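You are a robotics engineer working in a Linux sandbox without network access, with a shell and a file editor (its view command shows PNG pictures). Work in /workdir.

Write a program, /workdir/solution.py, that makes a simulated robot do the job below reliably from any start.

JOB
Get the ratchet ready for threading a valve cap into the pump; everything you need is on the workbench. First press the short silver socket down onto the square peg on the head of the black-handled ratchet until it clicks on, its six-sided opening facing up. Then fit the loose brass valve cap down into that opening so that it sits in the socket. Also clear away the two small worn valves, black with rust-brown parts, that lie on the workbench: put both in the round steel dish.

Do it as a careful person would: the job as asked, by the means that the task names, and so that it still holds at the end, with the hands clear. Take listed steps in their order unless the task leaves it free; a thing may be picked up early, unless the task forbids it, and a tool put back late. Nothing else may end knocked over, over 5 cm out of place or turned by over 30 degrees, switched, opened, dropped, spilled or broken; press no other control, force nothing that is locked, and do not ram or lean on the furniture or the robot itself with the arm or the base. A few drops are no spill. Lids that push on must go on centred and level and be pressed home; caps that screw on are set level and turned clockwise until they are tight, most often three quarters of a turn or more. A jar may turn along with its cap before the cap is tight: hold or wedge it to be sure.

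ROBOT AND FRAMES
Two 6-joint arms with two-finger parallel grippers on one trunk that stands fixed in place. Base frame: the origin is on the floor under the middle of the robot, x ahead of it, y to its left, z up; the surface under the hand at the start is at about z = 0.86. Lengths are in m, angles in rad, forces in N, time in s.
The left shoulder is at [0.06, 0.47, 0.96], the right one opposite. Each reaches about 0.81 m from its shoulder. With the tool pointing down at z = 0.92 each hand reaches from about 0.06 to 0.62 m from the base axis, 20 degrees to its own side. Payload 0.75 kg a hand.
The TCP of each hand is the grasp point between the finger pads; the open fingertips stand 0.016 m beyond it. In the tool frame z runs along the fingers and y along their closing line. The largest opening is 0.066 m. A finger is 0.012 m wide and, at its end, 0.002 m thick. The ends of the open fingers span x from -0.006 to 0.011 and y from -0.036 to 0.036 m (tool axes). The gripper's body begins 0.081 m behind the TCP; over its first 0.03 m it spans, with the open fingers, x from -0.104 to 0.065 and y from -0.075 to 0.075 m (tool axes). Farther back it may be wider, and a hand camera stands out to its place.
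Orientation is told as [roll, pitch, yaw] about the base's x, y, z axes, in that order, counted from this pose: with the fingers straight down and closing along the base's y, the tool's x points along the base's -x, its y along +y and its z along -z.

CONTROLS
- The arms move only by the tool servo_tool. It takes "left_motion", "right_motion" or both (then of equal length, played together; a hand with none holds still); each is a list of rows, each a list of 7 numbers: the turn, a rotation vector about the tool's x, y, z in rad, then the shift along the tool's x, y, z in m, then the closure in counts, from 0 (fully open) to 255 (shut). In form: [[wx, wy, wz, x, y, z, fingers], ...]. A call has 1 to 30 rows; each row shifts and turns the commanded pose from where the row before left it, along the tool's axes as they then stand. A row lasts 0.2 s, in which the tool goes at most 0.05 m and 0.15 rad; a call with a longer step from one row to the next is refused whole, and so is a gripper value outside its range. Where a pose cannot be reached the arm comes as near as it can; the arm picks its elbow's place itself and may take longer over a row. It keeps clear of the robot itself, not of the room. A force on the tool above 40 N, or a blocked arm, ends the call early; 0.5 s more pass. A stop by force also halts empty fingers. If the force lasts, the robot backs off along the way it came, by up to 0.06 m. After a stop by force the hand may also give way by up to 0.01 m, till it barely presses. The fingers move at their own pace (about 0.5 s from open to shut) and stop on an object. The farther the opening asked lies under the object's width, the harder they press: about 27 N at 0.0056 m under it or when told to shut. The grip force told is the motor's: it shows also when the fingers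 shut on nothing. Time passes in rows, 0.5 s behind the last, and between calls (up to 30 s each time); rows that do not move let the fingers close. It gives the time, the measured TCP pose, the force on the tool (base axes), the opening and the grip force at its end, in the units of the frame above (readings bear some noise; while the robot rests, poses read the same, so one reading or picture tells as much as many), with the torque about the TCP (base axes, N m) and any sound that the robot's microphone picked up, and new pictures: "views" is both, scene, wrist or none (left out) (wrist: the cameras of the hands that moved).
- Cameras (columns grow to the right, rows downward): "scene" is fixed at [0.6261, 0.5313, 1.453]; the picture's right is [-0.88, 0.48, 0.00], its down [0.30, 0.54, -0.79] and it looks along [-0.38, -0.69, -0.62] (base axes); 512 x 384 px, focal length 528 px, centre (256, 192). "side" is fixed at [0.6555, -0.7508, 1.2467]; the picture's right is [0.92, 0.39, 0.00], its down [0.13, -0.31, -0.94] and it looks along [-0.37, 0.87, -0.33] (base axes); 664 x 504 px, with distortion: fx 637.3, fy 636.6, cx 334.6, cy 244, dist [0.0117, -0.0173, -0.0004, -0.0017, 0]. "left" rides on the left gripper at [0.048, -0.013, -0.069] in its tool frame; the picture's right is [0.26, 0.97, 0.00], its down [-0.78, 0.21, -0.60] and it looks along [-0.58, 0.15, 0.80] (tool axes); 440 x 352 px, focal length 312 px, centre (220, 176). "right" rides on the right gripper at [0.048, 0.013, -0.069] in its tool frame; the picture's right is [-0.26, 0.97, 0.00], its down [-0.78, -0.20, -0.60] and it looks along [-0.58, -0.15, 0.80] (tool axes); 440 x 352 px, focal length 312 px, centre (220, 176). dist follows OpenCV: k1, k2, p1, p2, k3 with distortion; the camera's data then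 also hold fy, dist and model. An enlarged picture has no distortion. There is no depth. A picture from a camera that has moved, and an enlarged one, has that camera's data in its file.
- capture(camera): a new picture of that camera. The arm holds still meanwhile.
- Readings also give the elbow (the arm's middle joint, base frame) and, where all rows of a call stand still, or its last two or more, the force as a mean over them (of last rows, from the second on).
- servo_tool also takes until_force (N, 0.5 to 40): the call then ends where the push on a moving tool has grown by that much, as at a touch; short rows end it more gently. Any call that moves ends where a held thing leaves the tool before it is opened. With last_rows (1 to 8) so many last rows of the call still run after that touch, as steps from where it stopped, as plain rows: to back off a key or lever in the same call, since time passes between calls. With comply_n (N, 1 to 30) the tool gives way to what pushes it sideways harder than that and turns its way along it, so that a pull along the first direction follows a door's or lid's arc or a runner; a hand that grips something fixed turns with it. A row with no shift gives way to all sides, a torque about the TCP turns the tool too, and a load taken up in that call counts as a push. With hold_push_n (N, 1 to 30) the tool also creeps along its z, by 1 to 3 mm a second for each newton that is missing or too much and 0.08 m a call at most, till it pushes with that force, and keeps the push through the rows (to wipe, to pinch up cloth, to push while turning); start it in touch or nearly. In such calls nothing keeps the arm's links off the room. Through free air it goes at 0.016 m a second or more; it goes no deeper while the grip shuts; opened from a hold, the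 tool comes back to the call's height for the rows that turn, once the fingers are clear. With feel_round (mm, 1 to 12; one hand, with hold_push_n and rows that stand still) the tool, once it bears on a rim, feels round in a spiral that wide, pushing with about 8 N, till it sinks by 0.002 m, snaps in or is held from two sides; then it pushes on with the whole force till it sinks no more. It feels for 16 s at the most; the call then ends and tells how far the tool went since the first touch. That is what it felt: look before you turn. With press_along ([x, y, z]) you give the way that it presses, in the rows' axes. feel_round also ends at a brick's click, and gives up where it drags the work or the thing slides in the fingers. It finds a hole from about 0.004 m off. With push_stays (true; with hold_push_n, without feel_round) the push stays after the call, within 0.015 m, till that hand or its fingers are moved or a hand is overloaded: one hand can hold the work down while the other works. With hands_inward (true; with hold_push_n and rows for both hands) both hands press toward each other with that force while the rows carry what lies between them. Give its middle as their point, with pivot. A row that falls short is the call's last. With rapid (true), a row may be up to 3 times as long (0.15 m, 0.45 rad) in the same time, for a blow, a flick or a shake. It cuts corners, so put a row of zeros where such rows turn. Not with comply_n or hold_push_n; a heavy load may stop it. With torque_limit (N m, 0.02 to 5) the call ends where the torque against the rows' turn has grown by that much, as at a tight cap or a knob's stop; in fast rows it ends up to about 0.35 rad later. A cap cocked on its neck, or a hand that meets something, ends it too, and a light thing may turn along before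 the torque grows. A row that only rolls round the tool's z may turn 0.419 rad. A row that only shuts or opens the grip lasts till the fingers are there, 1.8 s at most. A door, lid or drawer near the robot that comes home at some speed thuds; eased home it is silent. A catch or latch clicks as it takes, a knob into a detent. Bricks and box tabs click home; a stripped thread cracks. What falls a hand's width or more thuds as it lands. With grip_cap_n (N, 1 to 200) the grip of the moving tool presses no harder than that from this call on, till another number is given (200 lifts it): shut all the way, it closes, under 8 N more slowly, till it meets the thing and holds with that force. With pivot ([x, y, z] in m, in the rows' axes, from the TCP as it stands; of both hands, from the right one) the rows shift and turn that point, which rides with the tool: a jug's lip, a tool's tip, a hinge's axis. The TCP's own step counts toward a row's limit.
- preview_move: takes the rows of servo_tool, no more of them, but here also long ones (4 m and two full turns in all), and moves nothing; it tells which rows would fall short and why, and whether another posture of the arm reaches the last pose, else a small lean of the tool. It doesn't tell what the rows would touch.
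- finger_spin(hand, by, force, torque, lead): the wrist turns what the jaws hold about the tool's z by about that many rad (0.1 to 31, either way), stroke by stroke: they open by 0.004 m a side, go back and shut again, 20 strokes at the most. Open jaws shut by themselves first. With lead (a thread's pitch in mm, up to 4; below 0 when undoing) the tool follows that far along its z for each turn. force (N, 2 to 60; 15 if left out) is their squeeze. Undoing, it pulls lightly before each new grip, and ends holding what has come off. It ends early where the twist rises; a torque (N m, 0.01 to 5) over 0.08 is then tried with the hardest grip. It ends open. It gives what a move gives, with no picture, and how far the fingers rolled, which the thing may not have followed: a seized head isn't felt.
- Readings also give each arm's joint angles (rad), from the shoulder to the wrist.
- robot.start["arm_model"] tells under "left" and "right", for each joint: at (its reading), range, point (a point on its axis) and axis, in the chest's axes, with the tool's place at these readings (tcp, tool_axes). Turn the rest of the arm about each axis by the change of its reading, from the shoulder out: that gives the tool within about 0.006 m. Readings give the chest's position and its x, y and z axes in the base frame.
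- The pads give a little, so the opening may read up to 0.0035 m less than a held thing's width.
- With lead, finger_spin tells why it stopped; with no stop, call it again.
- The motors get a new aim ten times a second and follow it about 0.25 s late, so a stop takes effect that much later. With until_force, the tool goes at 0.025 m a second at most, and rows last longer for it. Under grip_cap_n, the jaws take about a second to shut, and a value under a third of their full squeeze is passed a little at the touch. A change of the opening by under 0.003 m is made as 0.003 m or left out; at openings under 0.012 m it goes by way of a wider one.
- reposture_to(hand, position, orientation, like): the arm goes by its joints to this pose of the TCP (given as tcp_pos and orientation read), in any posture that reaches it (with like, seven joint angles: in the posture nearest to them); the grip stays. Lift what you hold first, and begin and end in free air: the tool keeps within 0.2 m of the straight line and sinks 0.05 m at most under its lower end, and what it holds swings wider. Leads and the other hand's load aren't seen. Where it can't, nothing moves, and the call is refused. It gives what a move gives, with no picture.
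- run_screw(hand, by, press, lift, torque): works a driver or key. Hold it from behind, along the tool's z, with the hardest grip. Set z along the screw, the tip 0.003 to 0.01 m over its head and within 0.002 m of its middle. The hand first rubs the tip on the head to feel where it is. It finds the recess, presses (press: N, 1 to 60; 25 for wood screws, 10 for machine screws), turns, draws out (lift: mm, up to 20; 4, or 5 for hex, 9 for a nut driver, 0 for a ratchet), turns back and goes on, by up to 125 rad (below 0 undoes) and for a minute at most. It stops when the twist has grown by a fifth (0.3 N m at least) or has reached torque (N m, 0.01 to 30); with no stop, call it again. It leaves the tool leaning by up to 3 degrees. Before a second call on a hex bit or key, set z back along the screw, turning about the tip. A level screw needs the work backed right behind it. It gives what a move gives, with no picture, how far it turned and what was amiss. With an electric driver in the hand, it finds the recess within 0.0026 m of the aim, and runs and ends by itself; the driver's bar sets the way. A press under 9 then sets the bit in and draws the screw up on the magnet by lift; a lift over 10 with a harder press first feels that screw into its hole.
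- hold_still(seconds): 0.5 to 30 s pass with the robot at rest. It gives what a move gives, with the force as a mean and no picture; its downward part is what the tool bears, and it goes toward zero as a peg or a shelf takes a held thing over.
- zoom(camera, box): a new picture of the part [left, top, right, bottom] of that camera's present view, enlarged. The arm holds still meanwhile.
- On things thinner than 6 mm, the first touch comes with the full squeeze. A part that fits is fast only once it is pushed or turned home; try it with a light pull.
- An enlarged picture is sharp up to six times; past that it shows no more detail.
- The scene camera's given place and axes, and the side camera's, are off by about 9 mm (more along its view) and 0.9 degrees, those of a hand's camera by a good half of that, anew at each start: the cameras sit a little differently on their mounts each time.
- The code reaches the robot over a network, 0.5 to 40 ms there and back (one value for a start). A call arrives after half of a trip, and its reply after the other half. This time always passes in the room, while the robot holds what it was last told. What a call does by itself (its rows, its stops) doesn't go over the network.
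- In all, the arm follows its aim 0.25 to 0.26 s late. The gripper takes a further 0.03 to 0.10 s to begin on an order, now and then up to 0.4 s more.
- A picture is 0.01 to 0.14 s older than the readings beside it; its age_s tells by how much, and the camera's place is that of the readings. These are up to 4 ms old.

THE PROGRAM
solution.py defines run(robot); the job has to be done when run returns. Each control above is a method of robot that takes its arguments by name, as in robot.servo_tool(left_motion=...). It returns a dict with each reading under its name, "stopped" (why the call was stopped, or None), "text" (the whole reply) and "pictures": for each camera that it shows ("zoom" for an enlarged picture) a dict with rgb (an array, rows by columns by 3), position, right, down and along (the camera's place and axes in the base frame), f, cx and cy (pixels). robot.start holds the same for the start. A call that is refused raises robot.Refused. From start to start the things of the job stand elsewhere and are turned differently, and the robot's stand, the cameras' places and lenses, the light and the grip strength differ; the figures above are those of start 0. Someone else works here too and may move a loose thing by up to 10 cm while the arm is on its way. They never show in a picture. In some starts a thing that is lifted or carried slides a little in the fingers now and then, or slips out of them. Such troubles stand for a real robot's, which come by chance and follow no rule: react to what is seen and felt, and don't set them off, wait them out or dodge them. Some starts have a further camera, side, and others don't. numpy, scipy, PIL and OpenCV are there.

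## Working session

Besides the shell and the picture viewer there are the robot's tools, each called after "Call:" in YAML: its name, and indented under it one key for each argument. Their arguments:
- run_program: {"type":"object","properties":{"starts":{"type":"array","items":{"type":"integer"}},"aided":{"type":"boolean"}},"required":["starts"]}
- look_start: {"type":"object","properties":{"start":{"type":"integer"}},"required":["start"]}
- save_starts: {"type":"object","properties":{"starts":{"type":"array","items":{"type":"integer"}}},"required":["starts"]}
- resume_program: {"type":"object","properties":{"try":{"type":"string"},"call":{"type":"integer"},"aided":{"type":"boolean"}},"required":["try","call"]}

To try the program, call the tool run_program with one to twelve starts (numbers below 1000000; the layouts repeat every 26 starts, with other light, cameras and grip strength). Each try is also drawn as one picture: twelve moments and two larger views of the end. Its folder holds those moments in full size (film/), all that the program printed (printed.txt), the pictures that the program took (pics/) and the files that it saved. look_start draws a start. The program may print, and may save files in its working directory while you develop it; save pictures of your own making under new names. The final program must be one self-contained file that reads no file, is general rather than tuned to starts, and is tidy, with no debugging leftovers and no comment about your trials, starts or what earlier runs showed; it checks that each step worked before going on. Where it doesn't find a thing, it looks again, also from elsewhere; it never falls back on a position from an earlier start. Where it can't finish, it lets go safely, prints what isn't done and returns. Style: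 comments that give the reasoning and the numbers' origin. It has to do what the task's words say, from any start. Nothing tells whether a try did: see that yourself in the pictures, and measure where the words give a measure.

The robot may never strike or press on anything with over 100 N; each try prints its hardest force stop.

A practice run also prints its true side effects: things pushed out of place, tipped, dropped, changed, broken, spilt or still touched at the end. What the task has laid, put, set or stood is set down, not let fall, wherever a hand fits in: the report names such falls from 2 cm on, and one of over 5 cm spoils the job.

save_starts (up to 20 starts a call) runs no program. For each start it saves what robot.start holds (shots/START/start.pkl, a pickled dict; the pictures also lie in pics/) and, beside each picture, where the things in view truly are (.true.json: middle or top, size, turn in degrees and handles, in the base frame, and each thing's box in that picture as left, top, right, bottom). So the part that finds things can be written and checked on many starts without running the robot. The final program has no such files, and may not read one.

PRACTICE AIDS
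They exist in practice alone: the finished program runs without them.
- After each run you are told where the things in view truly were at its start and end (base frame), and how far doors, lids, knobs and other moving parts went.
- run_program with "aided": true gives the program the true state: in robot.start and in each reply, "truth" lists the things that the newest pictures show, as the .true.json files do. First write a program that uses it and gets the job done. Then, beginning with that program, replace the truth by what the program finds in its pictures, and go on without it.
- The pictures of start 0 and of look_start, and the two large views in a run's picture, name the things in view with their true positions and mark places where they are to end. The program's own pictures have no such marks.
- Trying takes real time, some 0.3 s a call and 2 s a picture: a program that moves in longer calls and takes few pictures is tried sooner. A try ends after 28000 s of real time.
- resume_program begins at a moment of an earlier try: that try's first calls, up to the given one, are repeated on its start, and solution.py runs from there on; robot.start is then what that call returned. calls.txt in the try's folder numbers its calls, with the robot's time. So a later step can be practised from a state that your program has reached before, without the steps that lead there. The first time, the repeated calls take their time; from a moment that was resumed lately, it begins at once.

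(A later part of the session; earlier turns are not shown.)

View /workdir/m.png

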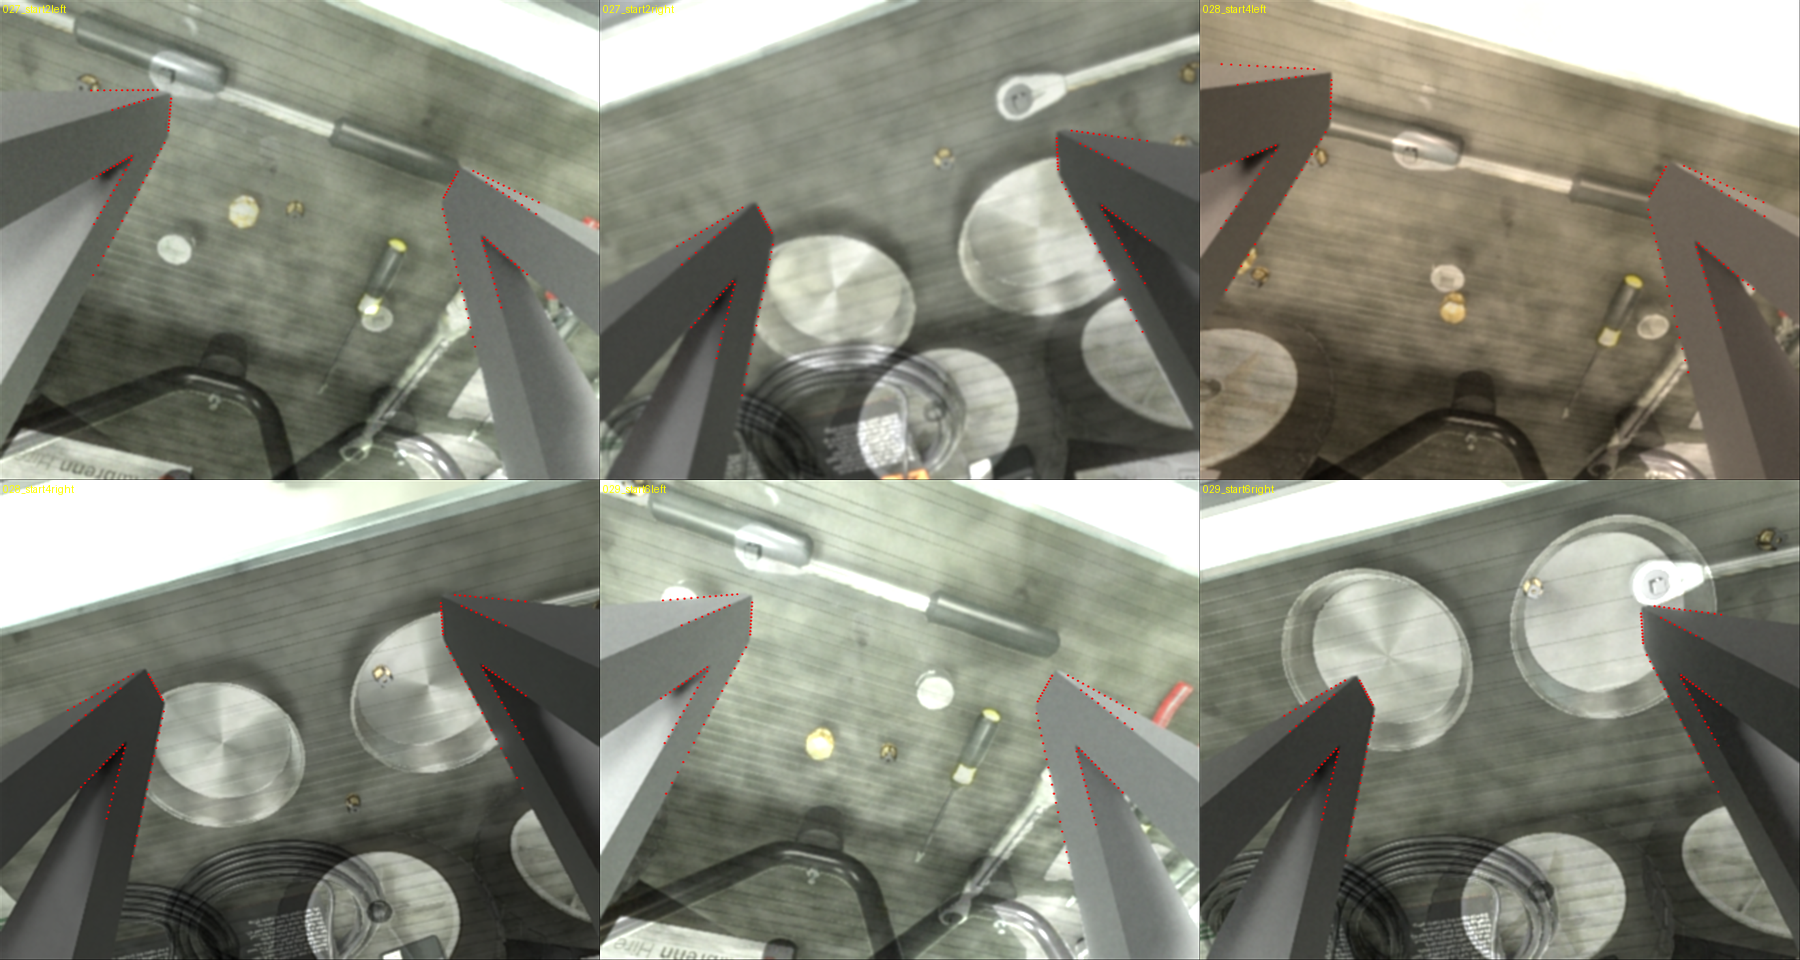

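```bash
cd /workdir && ls && cat mk.sh && cat p0_head.py p1_arm.py
```

```text
d0_log.py
d1_aided.py
lay.py
m.png
m2.png
m_hand0.png
m_scene0.png
m_scene1.png
mk.sh
mounts.pkl
old
p0_head.py
p1_arm.py
p2_plan.py
p3_fit.py
pics
runs
shots
solution.py
start0
t_f0.py
t_f1.py
t_plan.py
tools.py
vt.py
#!/bin/bash
cat "$@" > solution.py
"""Press the socket onto the ratchet, seat the valve cap in it, put the two worn valves in the dish.

Lengths are in m and angles in rad; places are in the base frame unless a name says otherwise.
"""
from dataclasses import dataclass, field, replace
from functools import cached_property

import cv2
import numpy as np

BENCH = 0.86                    # height of the bench top, from the job sheet
UP = np.array([0.0, 0.0, 1.0])
FINGERS_DOWN = np.diag([-1.0, 1.0, -1.0])   # the tool's axes at orientation [0, 0, 0]
FULL_OPENING = 0.066
FINGERTIP = 0.016               # the fingertips' place along the tool's z


class Setback(Exception):
    """A step did not come off; the job looks again and goes on from what it sees."""


def turn(vector):
    """The rotation matrix of a rotation vector."""
    return cv2.Rodrigues(np.asarray(vector, float))[0]


def turn_vector(matrix):
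    """The rotation vector of a rotation matrix."""
    sine = np.array([matrix[2, 1] - matrix[1, 2], matrix[0, 2] - matrix[2, 0], matrix[1, 0] - matrix[0, 1]]) / 2
    size, cosine = np.linalg.norm(sine), (np.trace(matrix) - 1) / 2
    if cosine < -0.99:          # near a half turn the sine no longer gives the axis
        return cv2.Rodrigues(matrix)[0].ravel()
    return sine * np.arctan2(size, cosine) / max(size, 1e-12)


def hand_axes(yaw, lean):
    """Tool axes with the camera looking toward yaw and the fingers leaning that way from the vertical."""
    return turn([0, 0, yaw]) @ turn([0, -lean, 0]) @ FINGERS_DOWN


def heading(yaw):
    return np.array([np.cos(yaw), np.sin(yaw), 0.0])


def bearing(vector):
    return np.arctan2(vector[1], vector[0])


def nearest(angle, reference, period):
    """Of the angles that equal this one up to the period, the one nearest to the reference."""
    return reference + (angle - reference + period / 2) % period - period / 2


def span(a, b):
    """The distance between two places, seen from above."""
    return float(np.hypot(a[0] - b[0], a[1] - b[1]))


# ---------------------------------------------------------------- arms

class Arm:
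    """One arm, moved so that its soft joints end where they are wanted.

    Each joint stops short of its command, by an amount that depends on the way it last moved (friction) and on
    its load. The commands therefore carry an offset for each joint; the offsets are learned as the arm works.
    """

    JOINTS = [0, 1, 3, 4, 5, 6]                         # the third of the seven readings is a fixed joint
    SIDE = np.array([1, 1, 1, 1, -1, 1.0])              # the way each joint makes a fine approach
    RUN_UP = np.array([5, 10, 12, 8, 22, 8]) * 1e-3     # a little more than each joint's slack
    WRIST_TO_TCP = 0.2

    def __init__(self, robot, name):
        self.robot, self.name = robot, name
        self.mirror = -1 if name == "left" else 1       # the sense of the first and last joint
        model = robot.start["arm_model"][name]
        chest, axes = np.array(robot.start["chest position"]), np.array(robot.start["chest axes"])
        self.home = np.array(model["at"])[self.JOINTS]
        self.ranges = np.array(model["range"])[self.JOINTS]
        self.pivots = np.array(model["point"])[self.JOINTS] @ axes + chest
        self.hinges = np.array(model["axis"])[self.JOINTS] @ axes
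        self.hinges /= np.linalg.norm(self.hinges, axis=1)[:, None]
        self.home_tcp = np.array(model["tcp"]) @ axes + chest
        self.home_axes = turn(turn_vector((np.array(model["tool_axes"]) @ axes).T))
        self.shoulder = self.pivots[1]
        self.lag = np.array([3, 9, 8, 4, -7, 2]) * 1e-3  # command less reading after a move toward SIDE
        self.closure = 0.0
        self.read(robot.start)
        self.command = self.tcp, self.axes
        self.restart_path()

    def read(self, reply):
        self.reply = reply
        self.tcp = np.array(reply[self.name + "_tcp_pos"])
        roll, pitch, yaw = reply[self.name + "_orientation"]
        self.axes = turn([0, 0, yaw]) @ turn([0, pitch, 0]) @ turn([roll, 0, 0]) @ FINGERS_DOWN
        self.opening = reply[self.name + "_opening"]
        self.q = self.inverse(self.tcp, self.axes, np.array(reply[self.name + "_joint angles"])[self.JOINTS])

    def forward(self, q):
        """The TCP, the tool's axes and the Jacobian at these joint angles."""
        rotation, shift, hinges, pivots = np.eye(3), np.zeros(3), [], []
        for hinge, pivot, angle in zip(self.hinges, self.pivots, q - self.home):
            hinges.append(rotation @ hinge)
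            pivots.append(rotation @ pivot + shift)
            rotation = rotation @ turn(hinge * angle)
            shift = pivots[-1] - rotation @ pivot
        tcp, hinges = rotation @ self.home_tcp + shift, np.array(hinges)
        return tcp, rotation @ self.home_axes, np.vstack([np.cross(hinges, tcp - np.array(pivots)).T, hinges.T])

    def inverse(self, tcp, axes, q):
        """The joint angles for a pose, by damped Newton steps from q."""
        for _ in range(30):
            at, turned, jacobian = self.forward(q)
            error = np.r_[tcp - at, turn_vector(axes @ turned.T)]
            if np.abs(error).max() < 1e-6:
                break
            step = np.linalg.solve(jacobian.T @ jacobian + 1e-6 * np.eye(6), jacobian.T @ error)
            q = q + step * min(1, 0.3 / np.abs(step).max())
        return q

    def stretch(self, tcp, axes):
        """How far the wrist is from the shoulder at this pose; upper arm and forearm make 0.606 together."""
        return np.linalg.norm(tcp - self.WRIST_TO_TCP * axes[:, 2] - self.shoulder)

    def posture(self, tcp, axes):
        """The elbow-up joint angles for a pose, or None if it is near a joint's end or a straight wrist."""
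        if not 0.22 < self.stretch(tcp, axes) < 0.585:
            return None
        out = bearing(tcp - self.WRIST_TO_TCP * axes[:, 2] - self.shoulder)
        roll = out - nearest(bearing(axes[:, 1]) - np.pi / 2, out, 2 * np.pi)
        q = self.inverse(tcp, axes, np.array([self.mirror * out, 0.3, 1.1, 0, 1.0, self.mirror * roll]))
        inside = np.all(q > self.ranges[:, 0] + 0.08) and np.all(q < self.ranges[:, 1] - 0.08)
        reached = np.linalg.norm(self.forward(q)[0] - tcp) < 1e-4
        return q if inside and reached and q[4] > 0.25 and abs(q[3]) < 1.6 else None

    def back_lag(self, q):
        """The offsets after a move against SIDE: friction reverses, and at the shoulder it grows with the reach."""
        tcp, axes, _ = self.forward(q)
        reach = span(tcp - self.WRIST_TO_TCP * axes[:, 2], self.shoulder)
        return self.lag - self.SIDE * np.array([7, 8 + 70 * reach, 15, 7, 14, 7]) * 1e-3

    def restart_path(self):
        """Let the next path begin where the arm is, without whatever push it has on."""
        self.wanted = self.q
        ends = self.lag, self.back_lag(self.q)
        self.offset = np.clip(self.commanded_joints() - self.q, np.minimum(*ends), np.maximum(*ends))

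    def commanded_joints(self):
        return self.inverse(*self.command, self.q)

    def play(self, aims):
        """Command these joint angles one after the other, as rows within the limits of a row and of a call."""
        rows, poses = [], []
        tcp, axes = self.command
        for aim in aims:
            to_tcp, to_axes, _ = self.forward(aim)
            shift, spin = to_tcp - tcp, turn_vector(axes.T @ to_axes)
            parts = 1 + int(max(np.linalg.norm(shift) / 0.048, np.linalg.norm(spin) / 0.145))
            for _ in range(parts):
                rows.append([*(spin / parts).tolist(), *(axes.T @ shift / parts).tolist(), self.closure])
                tcp, axes = tcp + shift / parts, axes @ turn(spin / parts)
                poses.append((tcp, axes))
        for first in range(0, len(rows), 30):
            self.read(self.robot.servo_tool(**{self.name + "_motion": rows[first:first + 30]}))
            self.command = poses[first:first + 30][-1]
            if self.reply["stopped"]:
                self.command = self.tcp, self.axes      # a stop makes the measured pose the commanded one
                self.restart_path()
                raise Setback(self.reply["stopped"])

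    def aims_along(self, postures):
        """The commands that take the joints through these postures; a joint that reverses takes up its slack first."""
        aims = []
        for q in postures:
            way = (q - self.wanted) * self.SIDE
            offset = np.where(way > 0.0007, self.lag, np.where(way < -0.0007, self.back_lag(q), self.offset))
            if np.abs(offset - self.offset).max() > 0.004:
                aims.append(self.wanted + offset)
            self.wanted, self.offset = q, offset
            aims.append(q + offset)
        return aims

    def postures_along(self, poses):
        postures = [self.wanted]
        for tcp, axes in poses:
            postures.append(self.inverse(tcp, axes, postures[-1]))
        return postures[1:]

    def follow(self, poses):
        """Go through these closely spaced poses, to a millimetre or two."""
        self.play(self.aims_along(self.postures_along(poses)))

    def shift(self, vector, step=0.02):
        """Go straight by this vector from where the tool is, at one step a row."""
        self.restart_path()
        parts = int(np.ceil(np.linalg.norm(vector) / step))
        self.follow([(self.tcp + np.array(vector) * (k + 1) / parts, self.axes) for k in range(parts)])

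    def travel(self, tcp, axes, height, step=0.035):
        """Go up to the height, across, and down to the pose.

        The way across is straight; the tool turns on it as it would with all joints moving evenly, which keeps
        the wrist off its ends.
        """
        if self.tcp[2] < height - 0.004:
            self.shift((height - self.tcp[2]) * UP, min(step, 0.02))
        over = np.r_[tcp[:2], max(height, tcp[2])]
        goal = self.posture(tcp, axes)
        if goal is None:
            raise Setback("a pose is out of reach")
        self.restart_path()
        start, goal = self.q, self.inverse(over, axes, goal)
        parts = 1 + int(max(np.linalg.norm(over - self.tcp) / step, np.abs(goal - start).max() / 0.12))
        postures = []
        for part in np.arange(1, parts + 1) / parts:
            q = start + part * (goal - start)
            postures.append(self.inverse(self.tcp + part * (over - self.tcp), self.forward(q)[1], q))
        self.play(self.aims_along(postures))
        if over[2] > tcp[2] + 0.002:
            self.shift(tcp - self.tcp)

    def place(self, tcp, axes, tolerance=0.001, tries=3):
        """Settle on a nearby pose: every joint comes up to it from its SIDE, where its lag is repeatable."""
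        for _ in range(tries):
            q = self.inverse(tcp, axes, self.q)
            self.restart_path()
            back = self.aims_along([q - self.SIDE * self.RUN_UP])[-1]
            self.play([back, back, q + self.lag - self.SIDE * self.RUN_UP / 2, q + self.lag])
            self.lag += 0.7 * (self.commanded_joints() - self.q - self.lag)
            if np.linalg.norm((self.tcp - tcp) * [1, 1, 0.5]) < tolerance:
                break
        self.restart_path()

    def fingers(self, opening):
        self.closure = float(np.clip(255 * (1 - opening / FULL_OPENING), 0, 255))
        self.read(self.robot.servo_tool(**{self.name + "_motion": [[0, 0, 0, 0, 0, 0, self.closure]]}))
```

```bash
cd /workdir && cat p2_plan.py p3_fit.py
```

```text
# ---------------------------------------------------------------- things and room for the hand

@dataclass
class Kind:
    radius: float       # seen from above, standing
    height: float
    width: float        # between the fingers
    grip_height: float  # of the middle of the fingers' hold, above the thing's foot


# Sizes as measured in the pictures. Socket and cap are held across two flats of their hexagons.
KINDS = {
    "socket": Kind(0.016, 0.032, 0.028, 0.020),
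    "cap": Kind(0.013, 0.025, 0.022, 0.022),
    "valve": Kind(0.009, 0.018, 0.016, 0.012),
}
DISH_RADIUS, DISH_HEIGHT = 0.075, 0.042
PEG_TOP = 0.0325                # above the bench
PEG_DEPTH = 0.010               # how far the socket goes onto the peg
RATCHET_LENGTH = 0.24           # from the peg to the end of the handle
HOLD = np.array([0.0, 0.0, 0.010])      # the middle of the fingers' hold, in the tool frame


@dataclass
class Thing:
    kind: str
    foot: np.ndarray                    # the middle of its lower end; of the ratchet, the bench under the peg
    yaw: float = 0.0                    # toward a corner of its hexagon; of the ratchet, along the handle
    axis: np.ndarray = field(default_factory=UP.copy)   # from its foot to its top
    score: float = 0.0


def lattice(xs, ys, zs):
    """Points about a centimetre apart through a box."""
    ticks = [np.linspace(low, high, 2 + int((high - low) / 0.014)) for low, high in (xs, ys, zs)]
    return np.stack(np.meshgrid(*ticks), -1).reshape(-1, 3)


# The job sheet gives the body's outline; the pictures show it to be a cross of the fingers' rail and two mounts.
HAND_BODY = np.vstack([lattice((-0.03, 0.03), (-0.075, 0.075), (-0.115, -0.081)),
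                       lattice((-0.104, -0.03), (-0.037, 0.037), (-0.125, -0.081)),
                       lattice((0.03, 0.065), (-0.035, 0.035), (-0.115, -0.065))])


def hand_points(opening):
    """Points that outline the hand in the tool frame; the fingers are wedges that thicken toward the body."""
    points = [HAND_BODY]
    for back in np.linspace(0, 0.097, 10):
        for x in (-0.006 - 0.1 * back, 0.006 + 0.25 * back):
            for y in (opening / 2, opening / 2 + 0.003 + 0.38 * back):
                points.append([[x, y, FINGERTIP - back], [x, -y, FINGERTIP - back]])
    return np.vstack(points)


def gap_to(thing, points):
    """How far each point is from a thing, which is taken as its outline from above drawn up to its height."""
    flat = points[:, :2] - thing.foot[:2]
    if thing.kind == "dish":
        aside, top = np.abs(np.hypot(*flat.T) - DISH_RADIUS + 0.004) - 0.004, BENCH + DISH_HEIGHT
    elif thing.kind == "ratchet":
        way = heading(thing.yaw)[:2]
        along = np.clip(flat @ way, 0, RATCHET_LENGTH - 0.014)
        aside, top = np.hypot(*(flat - along[:, None] * way).T) - 0.016, BENCH + PEG_TOP
    else:
        kind = KINDS[thing.kind]
        aside = np.hypot(*(flat - thing.axis[:2] * kind.height / 2).T) - kind.radius
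        top = thing.foot[2] + kind.height
    return np.maximum(aside, points[:, 2] - top)


def washer_front(y):
    """The x up to which there is room: the washer stands at the back of the bench, its wheel ahead on the right."""
    return np.where(y < 0.03, 0.505, 0.555)


def crowding(tcp, axes, opening, others):
    """The cost of the hand's coming close to other things, the bench or the washer at this pose."""
    points = hand_points(opening) @ axes.T + tcp
    gaps = [gap_to(thing, points).min() for thing in others] + [points[:len(HAND_BODY), 2].min() - BENCH - 0.008]
    # Where the hand has a thing to fetch, there is room at least to a little behind that thing.
    hold = tcp + axes @ HOLD
    washer = (points[:, 0] - np.maximum(washer_front(points[:, 1]), hold[0] + 0.025)).max()
    # A gap of 15 mm covers the errors of a far look and of the arm; a narrower one costs ever more.
    return sum((max(0.0, 0.015 - gap) / 0.006) ** 2 for gap in gaps) + (max(0.0, washer) / 0.008) ** 2


@dataclass
class Approach:
    cost: float
    arm: Arm
    yaw: float
    lean: float

    @property
    def axes(self):
        return hand_axes(self.yaw, self.lean)

    def tcp(self, hold):
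        return hold - self.axes @ HOLD


ALL_YAWS = np.radians(np.arange(-180, 180, 15))
ALL_LEANS = np.radians([5, 15, 22, 30, 38, 46])


def approaches(arm, hold, yaws, leans, opening, others):
    """The ways in which this arm can bring the middle of its hold to a place, the best first."""
    ways = []
    for yaw in yaws:
        twist = nearest(yaw - bearing(hold - arm.shoulder), 0, 2 * np.pi)
        for lean in leans if abs(twist) < 2.0 else ():
            way = Approach(0.0, arm, yaw, lean)
            stretch = arm.stretch(way.tcp(hold), way.axes)
            if stretch < 0.58:
                # Best are a slight lean, a hand in line with its arm, and an arm that is not stretched out.
                way.cost = (((lean - 0.26) / 0.35) ** 2 + (twist / 1.0) ** 2 + (max(0.0, stretch - 0.54) / 0.03) ** 2
                            + crowding(way.tcp(hold), way.axes, opening, others))
                ways.append(way)
    ways.sort(key=lambda way: way.cost)
    return (way for way in ways if arm.posture(way.tcp(hold), way.axes) is not None)


# ---------------------------------------------------------------- fitting outlines to pictures

class View:
    """A picture with its camera's place; blocked marks the pixels that show something in the way."""

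    def __init__(self, picture, eye_shift=0.0):
        self.eye = np.asarray(picture["position"]) + eye_shift
        self.axes = np.array([picture["right"], picture["down"], picture["along"]])
        self.focal = picture["f"]
        self.centre = np.array([picture["cx"], picture["cy"]]) - 0.5    # as an index into the array
        self.rgb = cv2.GaussianBlur(picture["rgb"].astype(np.float32), (0, 0), 0.8)
        self.blocked = np.zeros(self.rgb.shape[:2], np.uint8)

    def depth(self, points):
        return (points - self.eye) @ self.axes[2]

    def pixels(self, points):
        seen = (points - self.eye) @ self.axes.T
        return self.centre + self.focal * seen[..., :2] / np.maximum(seen[..., 2:], 1e-3)

    def shows(self, pixels, margin=2):
        height, width = self.blocked.shape
        column, row = np.moveaxis(np.round(pixels).astype(int), -1, 0)
        inside = (column >= margin) & (column < width - margin) & (row >= margin) & (row < height - margin)
        return inside & (self.blocked[row.clip(0, height - 1), column.clip(0, width - 1)] == 0)

    def block(self, points):
        """Mark what lies behind the convex body with these corners."""
        hull = cv2.convexHull(np.round(self.pixels(points)).clip(-9999, 9999).astype(np.int32))
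        cv2.fillConvexPoly(self.blocked, hull, 1)

    @cached_property
    def edge_map(self):
        """For each pixel cos and sin of twice its edge's direction, fading out where the edge is faint.

        Contrast is taken as a ratio, so that exposure does not matter, and its sign is dropped, since shiny metal
        may be lighter or darker than what is behind it.
        """
        level = np.log(self.rgb + 10)
        across, down = cv2.Sobel(level, -1, 1, 0, scale=1 / 8), cv2.Sobel(level, -1, 0, 1, scale=1 / 8)
        xx, yy, xy = (across ** 2).mean(2), (down ** 2).mean(2), (across * down).mean(2)
        doubled = np.dstack([xx - yy, 2 * xy]) / (xx + yy + FAINT_EDGE ** 2)[..., None]
        return cv2.GaussianBlur(doubled * (self.blocked == 0)[..., None], (0, 0), 1.5)

    def edges_near(self, pixels, normals, reach):
        """For each pixel the offset along its normal to the likeliest edge, and that edge's strength from 0 to 1."""
        steps = np.arange(-reach - 1.5, reach + 1.6, 0.5)
        line = pixels[:, None] + steps[:, None] * normals[:, None]
        along = (normals[:, ::-1] * [1, -1])[:, None]
        profile = sum(sample(self.rgb, line + side * along) for side in (-1, 0, 1)) / 3
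        slope = np.sqrt(((profile[:, 2:] - profile[:, :-2]) ** 2).mean(2))
        before, here, after = slope[:, :-2], slope[:, 1:-1], slope[:, 2:]
        contrast = here / (profile[:, 2:-2].mean(2) + 10)
        strength = contrast / (contrast + FAINT_EDGE) * ((here >= before) & (here > after))
        offset = steps[2:-2] + 0.25 * (after - before) / np.maximum(2 * here - before - after, 1e-6)
        best = np.arange(len(pixels)), np.argmax(strength * np.exp(-(steps[2:-2] / reach) ** 2), axis=1)
        return offset[best].clip(-reach - 1, reach + 1), strength[best]


FAINT_EDGE = 0.04       # relative change in brightness per pixel; the mat's stripes and the grain stay under it


def sample(image, pixels):
    pixels = pixels.astype(np.float32)
    return cv2.remap(image, pixels[..., 0], pixels[..., 1], cv2.INTER_LINEAR, borderMode=cv2.BORDER_REPLICATE)


class Shape:
    """The edges of a thing in its own frame: z along its axis, x toward a corner, the origin at its foot."""

    SPACING = 0.0015

    def __init__(self):
        self.rows = []      # point, tangent, the normals of the two faces that meet there, 1 if they meet smoothly
        self.cores = []     # radius, lower and upper z of the cylinders that hide edges behind them

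    def line(self, start, end, face, other_face, smooth=False, spacing=SPACING):
        start, end = np.asarray(start, float), np.asarray(end, float)
        length = np.linalg.norm(end - start)
        count = max(1, round(length / spacing))
        for part in (np.arange(count) + 0.5) / count:
            self.rows.append(np.r_[start + part * (end - start), (end - start) / length, face, other_face, smooth])
        return self

    @staticmethod
    def corners(radius, z, sides):
        """The corners of a polygon, or of a circle if sides is 0; a square has its faces toward x and y."""
        count = sides or 40
        angles = (np.arange(count + 1) + (0.5 if sides == 4 else 0)) * 2 * np.pi / count
        return np.c_[radius * np.cos(angles), radius * np.sin(angles), np.full(count + 1, z)]

    def marking(self, radius, z, sides=0, face=UP, spacing=SPACING):
        """A rim or opening in an end face, seen whenever that face is."""
        ring = self.corners(radius, z, sides)
        for start, end in zip(ring, ring[1:]):
            self.line(start, end, face, face, spacing=spacing)
        return self

    def body(self, radius, low, high, sides=0, top_radius=None, rims="both"):
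        """A prism, cylinder or cone; rims names the end edges that are sharp enough to be seen."""
        lower, upper = self.corners(radius, low, sides), self.corners(top_radius or radius, high, sides)
        faces = np.cross(lower[1:] - lower[:-1], upper[:-1] - lower[:-1])
        faces /= np.linalg.norm(faces, axis=1)[:, None]
        for k, face in enumerate(faces):
            self.line(lower[k], upper[k], face, faces[k - 1], smooth=not sides)
            if rims in ("both", "upper"):
                self.line(upper[k], upper[k + 1], face, UP)
            if rims in ("both", "lower"):
                self.line(lower[k], lower[k + 1], face, -UP)
        inner = min(radius, top_radius or radius) * np.cos(np.pi / (sides or 40))
        self.cores.append((0.96 * inner, low + 0.0002, high - 0.0002))
        return self

    @cached_property
    def table(self):
        return np.array(self.rows)

    def outline(self, view, axes, foot):
        """The edge points that face the camera at this pose, their pixels and their normals in the picture."""
        eye = axes.T @ (view.eye - foot)
        sight = eye - self.table[:, :3]
        first, second = (sight * self.table[:, 6:9]).sum(1) > 0, (sight * self.table[:, 9:12]).sum(1) > 0
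        rows = self.table[np.where(self.table[:, 12] > 0, first != second, first | second)]
        sight = eye - rows[:, :3]
        clear = np.ones(len(rows), bool)
        for radius, low, high in self.cores:
            # The stretch of the line of sight between the core's two heights, and its nearest point to the axis.
            ends = np.sort((np.array([low, high]) - rows[:, 2:3]) / (sight[:, 2:] + 1e-12), axis=1).clip(0, 1)
            nearest_part = -(rows[:, :2] * sight[:, :2]).sum(1) / ((sight[:, :2] ** 2).sum(1) + 1e-12)
            passing = rows[:, :2] + nearest_part.clip(*ends.T)[:, None] * sight[:, :2]
            clear &= (ends[:, 0] == ends[:, 1]) | (np.hypot(*passing.T) > radius)
        points = rows[clear, :3] @ axes.T + foot
        pixels = view.pixels(points)
        along = view.pixels(points + 1e-4 * rows[clear, 3:6] @ axes.T) - pixels
        return points, pixels, along[:, ::-1] * [1, -1] / (np.linalg.norm(along, axis=1)[:, None] + 1e-12)


@dataclass
class Fit:
    axes: np.ndarray
    foot: np.ndarray
    score: float = 0.0      # the share of the outline that lies on edges in the picture


def refine(view, shape, fit, expected, slack, reaches=(5, 4, 3, 2, 2, 1.5)):
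    """Draw a pose onto the nearest edges, by reweighted least squares.

    The pose is tied to the expected one: slack gives how far it may be off, along and then about the base's axes.
    """
    axes, foot = fit.axes, fit.foot
    for step, reach in enumerate((*reaches, 2)):
        points, pixels, normals = shape.outline(view, axes, foot)
        shown = view.shows(pixels)
        if shown.sum() < 0.3 * len(shown) or not shown.any():
            return Fit(axes, foot)
        points, pixels, normals = points[shown], pixels[shown], normals[shown]
        offset, strength = view.edges_near(pixels, normals, reach)
        if step == len(reaches):
            # A little of the outline may be hidden at no cost; beyond that, what is not seen counts against it.
            return Fit(axes, foot, float((strength * np.exp(-offset ** 2 / 2)).sum() / max(len(offset), 0.8 * len(shown))))
        across = np.c_[normals, -((pixels - view.centre) * normals).sum(1) / view.focal] @ view.axes
        across *= (view.focal / view.depth(points))[:, None]
        jacobian = np.c_[across, np.cross(points - foot, across)]
        # Neighbouring points err together, so all of them count as much as 40 points good to a pixel.
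        weight = strength ** 2 / (1 + (2 * offset / reach) ** 2) ** 2 * 40 / len(offset)
        drift = np.r_[foot - expected.foot, turn_vector(axes @ expected.axes.T)]
        tie = 1 / np.square(slack)
        change = np.linalg.solve(jacobian.T @ (weight[:, None] * jacobian) + np.diag(tie),
                                 jacobian.T @ (weight * offset) - tie * drift)
        foot, axes = foot + change[:3], turn(change[3:]) @ axes


def search(view, shape, guesses, radius, slack, plane=UP):
    """The best fit of a shape within the radius of any of the guessed poses.

    Each guess's outline is slid across the picture, as if the thing moved in the plane with the given normal; the
    best few places are then refined.
    """
    tops = []
    for guess in guesses:
        points, pixels, normals = shape.outline(view, guess.axes, guess.foot)
        middle = points.mean(0)
        if view.depth(middle) < 0.04:
            continue
        reach = 2 * int(radius * view.focal / view.depth(middle) / 2 + 1)
        slides = np.stack(np.meshgrid(*[np.arange(-reach, reach + 1, 2)] * 2), -1).reshape(-1, 2)
        doubled = np.c_[normals[:, 0] ** 2 - normals[:, 1] ** 2, 2 * normals[:, 0] * normals[:, 1]]
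        places = (pixels[:, None] + slides).astype(np.float32)
        found = cv2.remap(view.edge_map, places[..., 0], places[..., 1], cv2.INTER_NEAREST)
        agreement = np.einsum("psk,pk->s", found, doubled.astype(np.float32)) / len(points)
        ray = np.r_[(view.pixels(middle) + slides[agreement.argmax()] - view.centre) / view.focal, 1] @ view.axes
        moved = view.eye + ray * ((middle - view.eye) @ plane) / (ray @ plane) - middle
        if np.linalg.norm(moved) < 3 * radius:
            tops.append(Fit(guess.axes, guess.foot + moved, agreement.max()))
    tops.sort(key=lambda top: -top.score)
    fits = [refine(view, shape, top, top, slack) for top in tops[:6]]
    return max(fits, key=lambda fit: fit.score, default=Fit(guesses[0].axes, guesses[0].foot))
```

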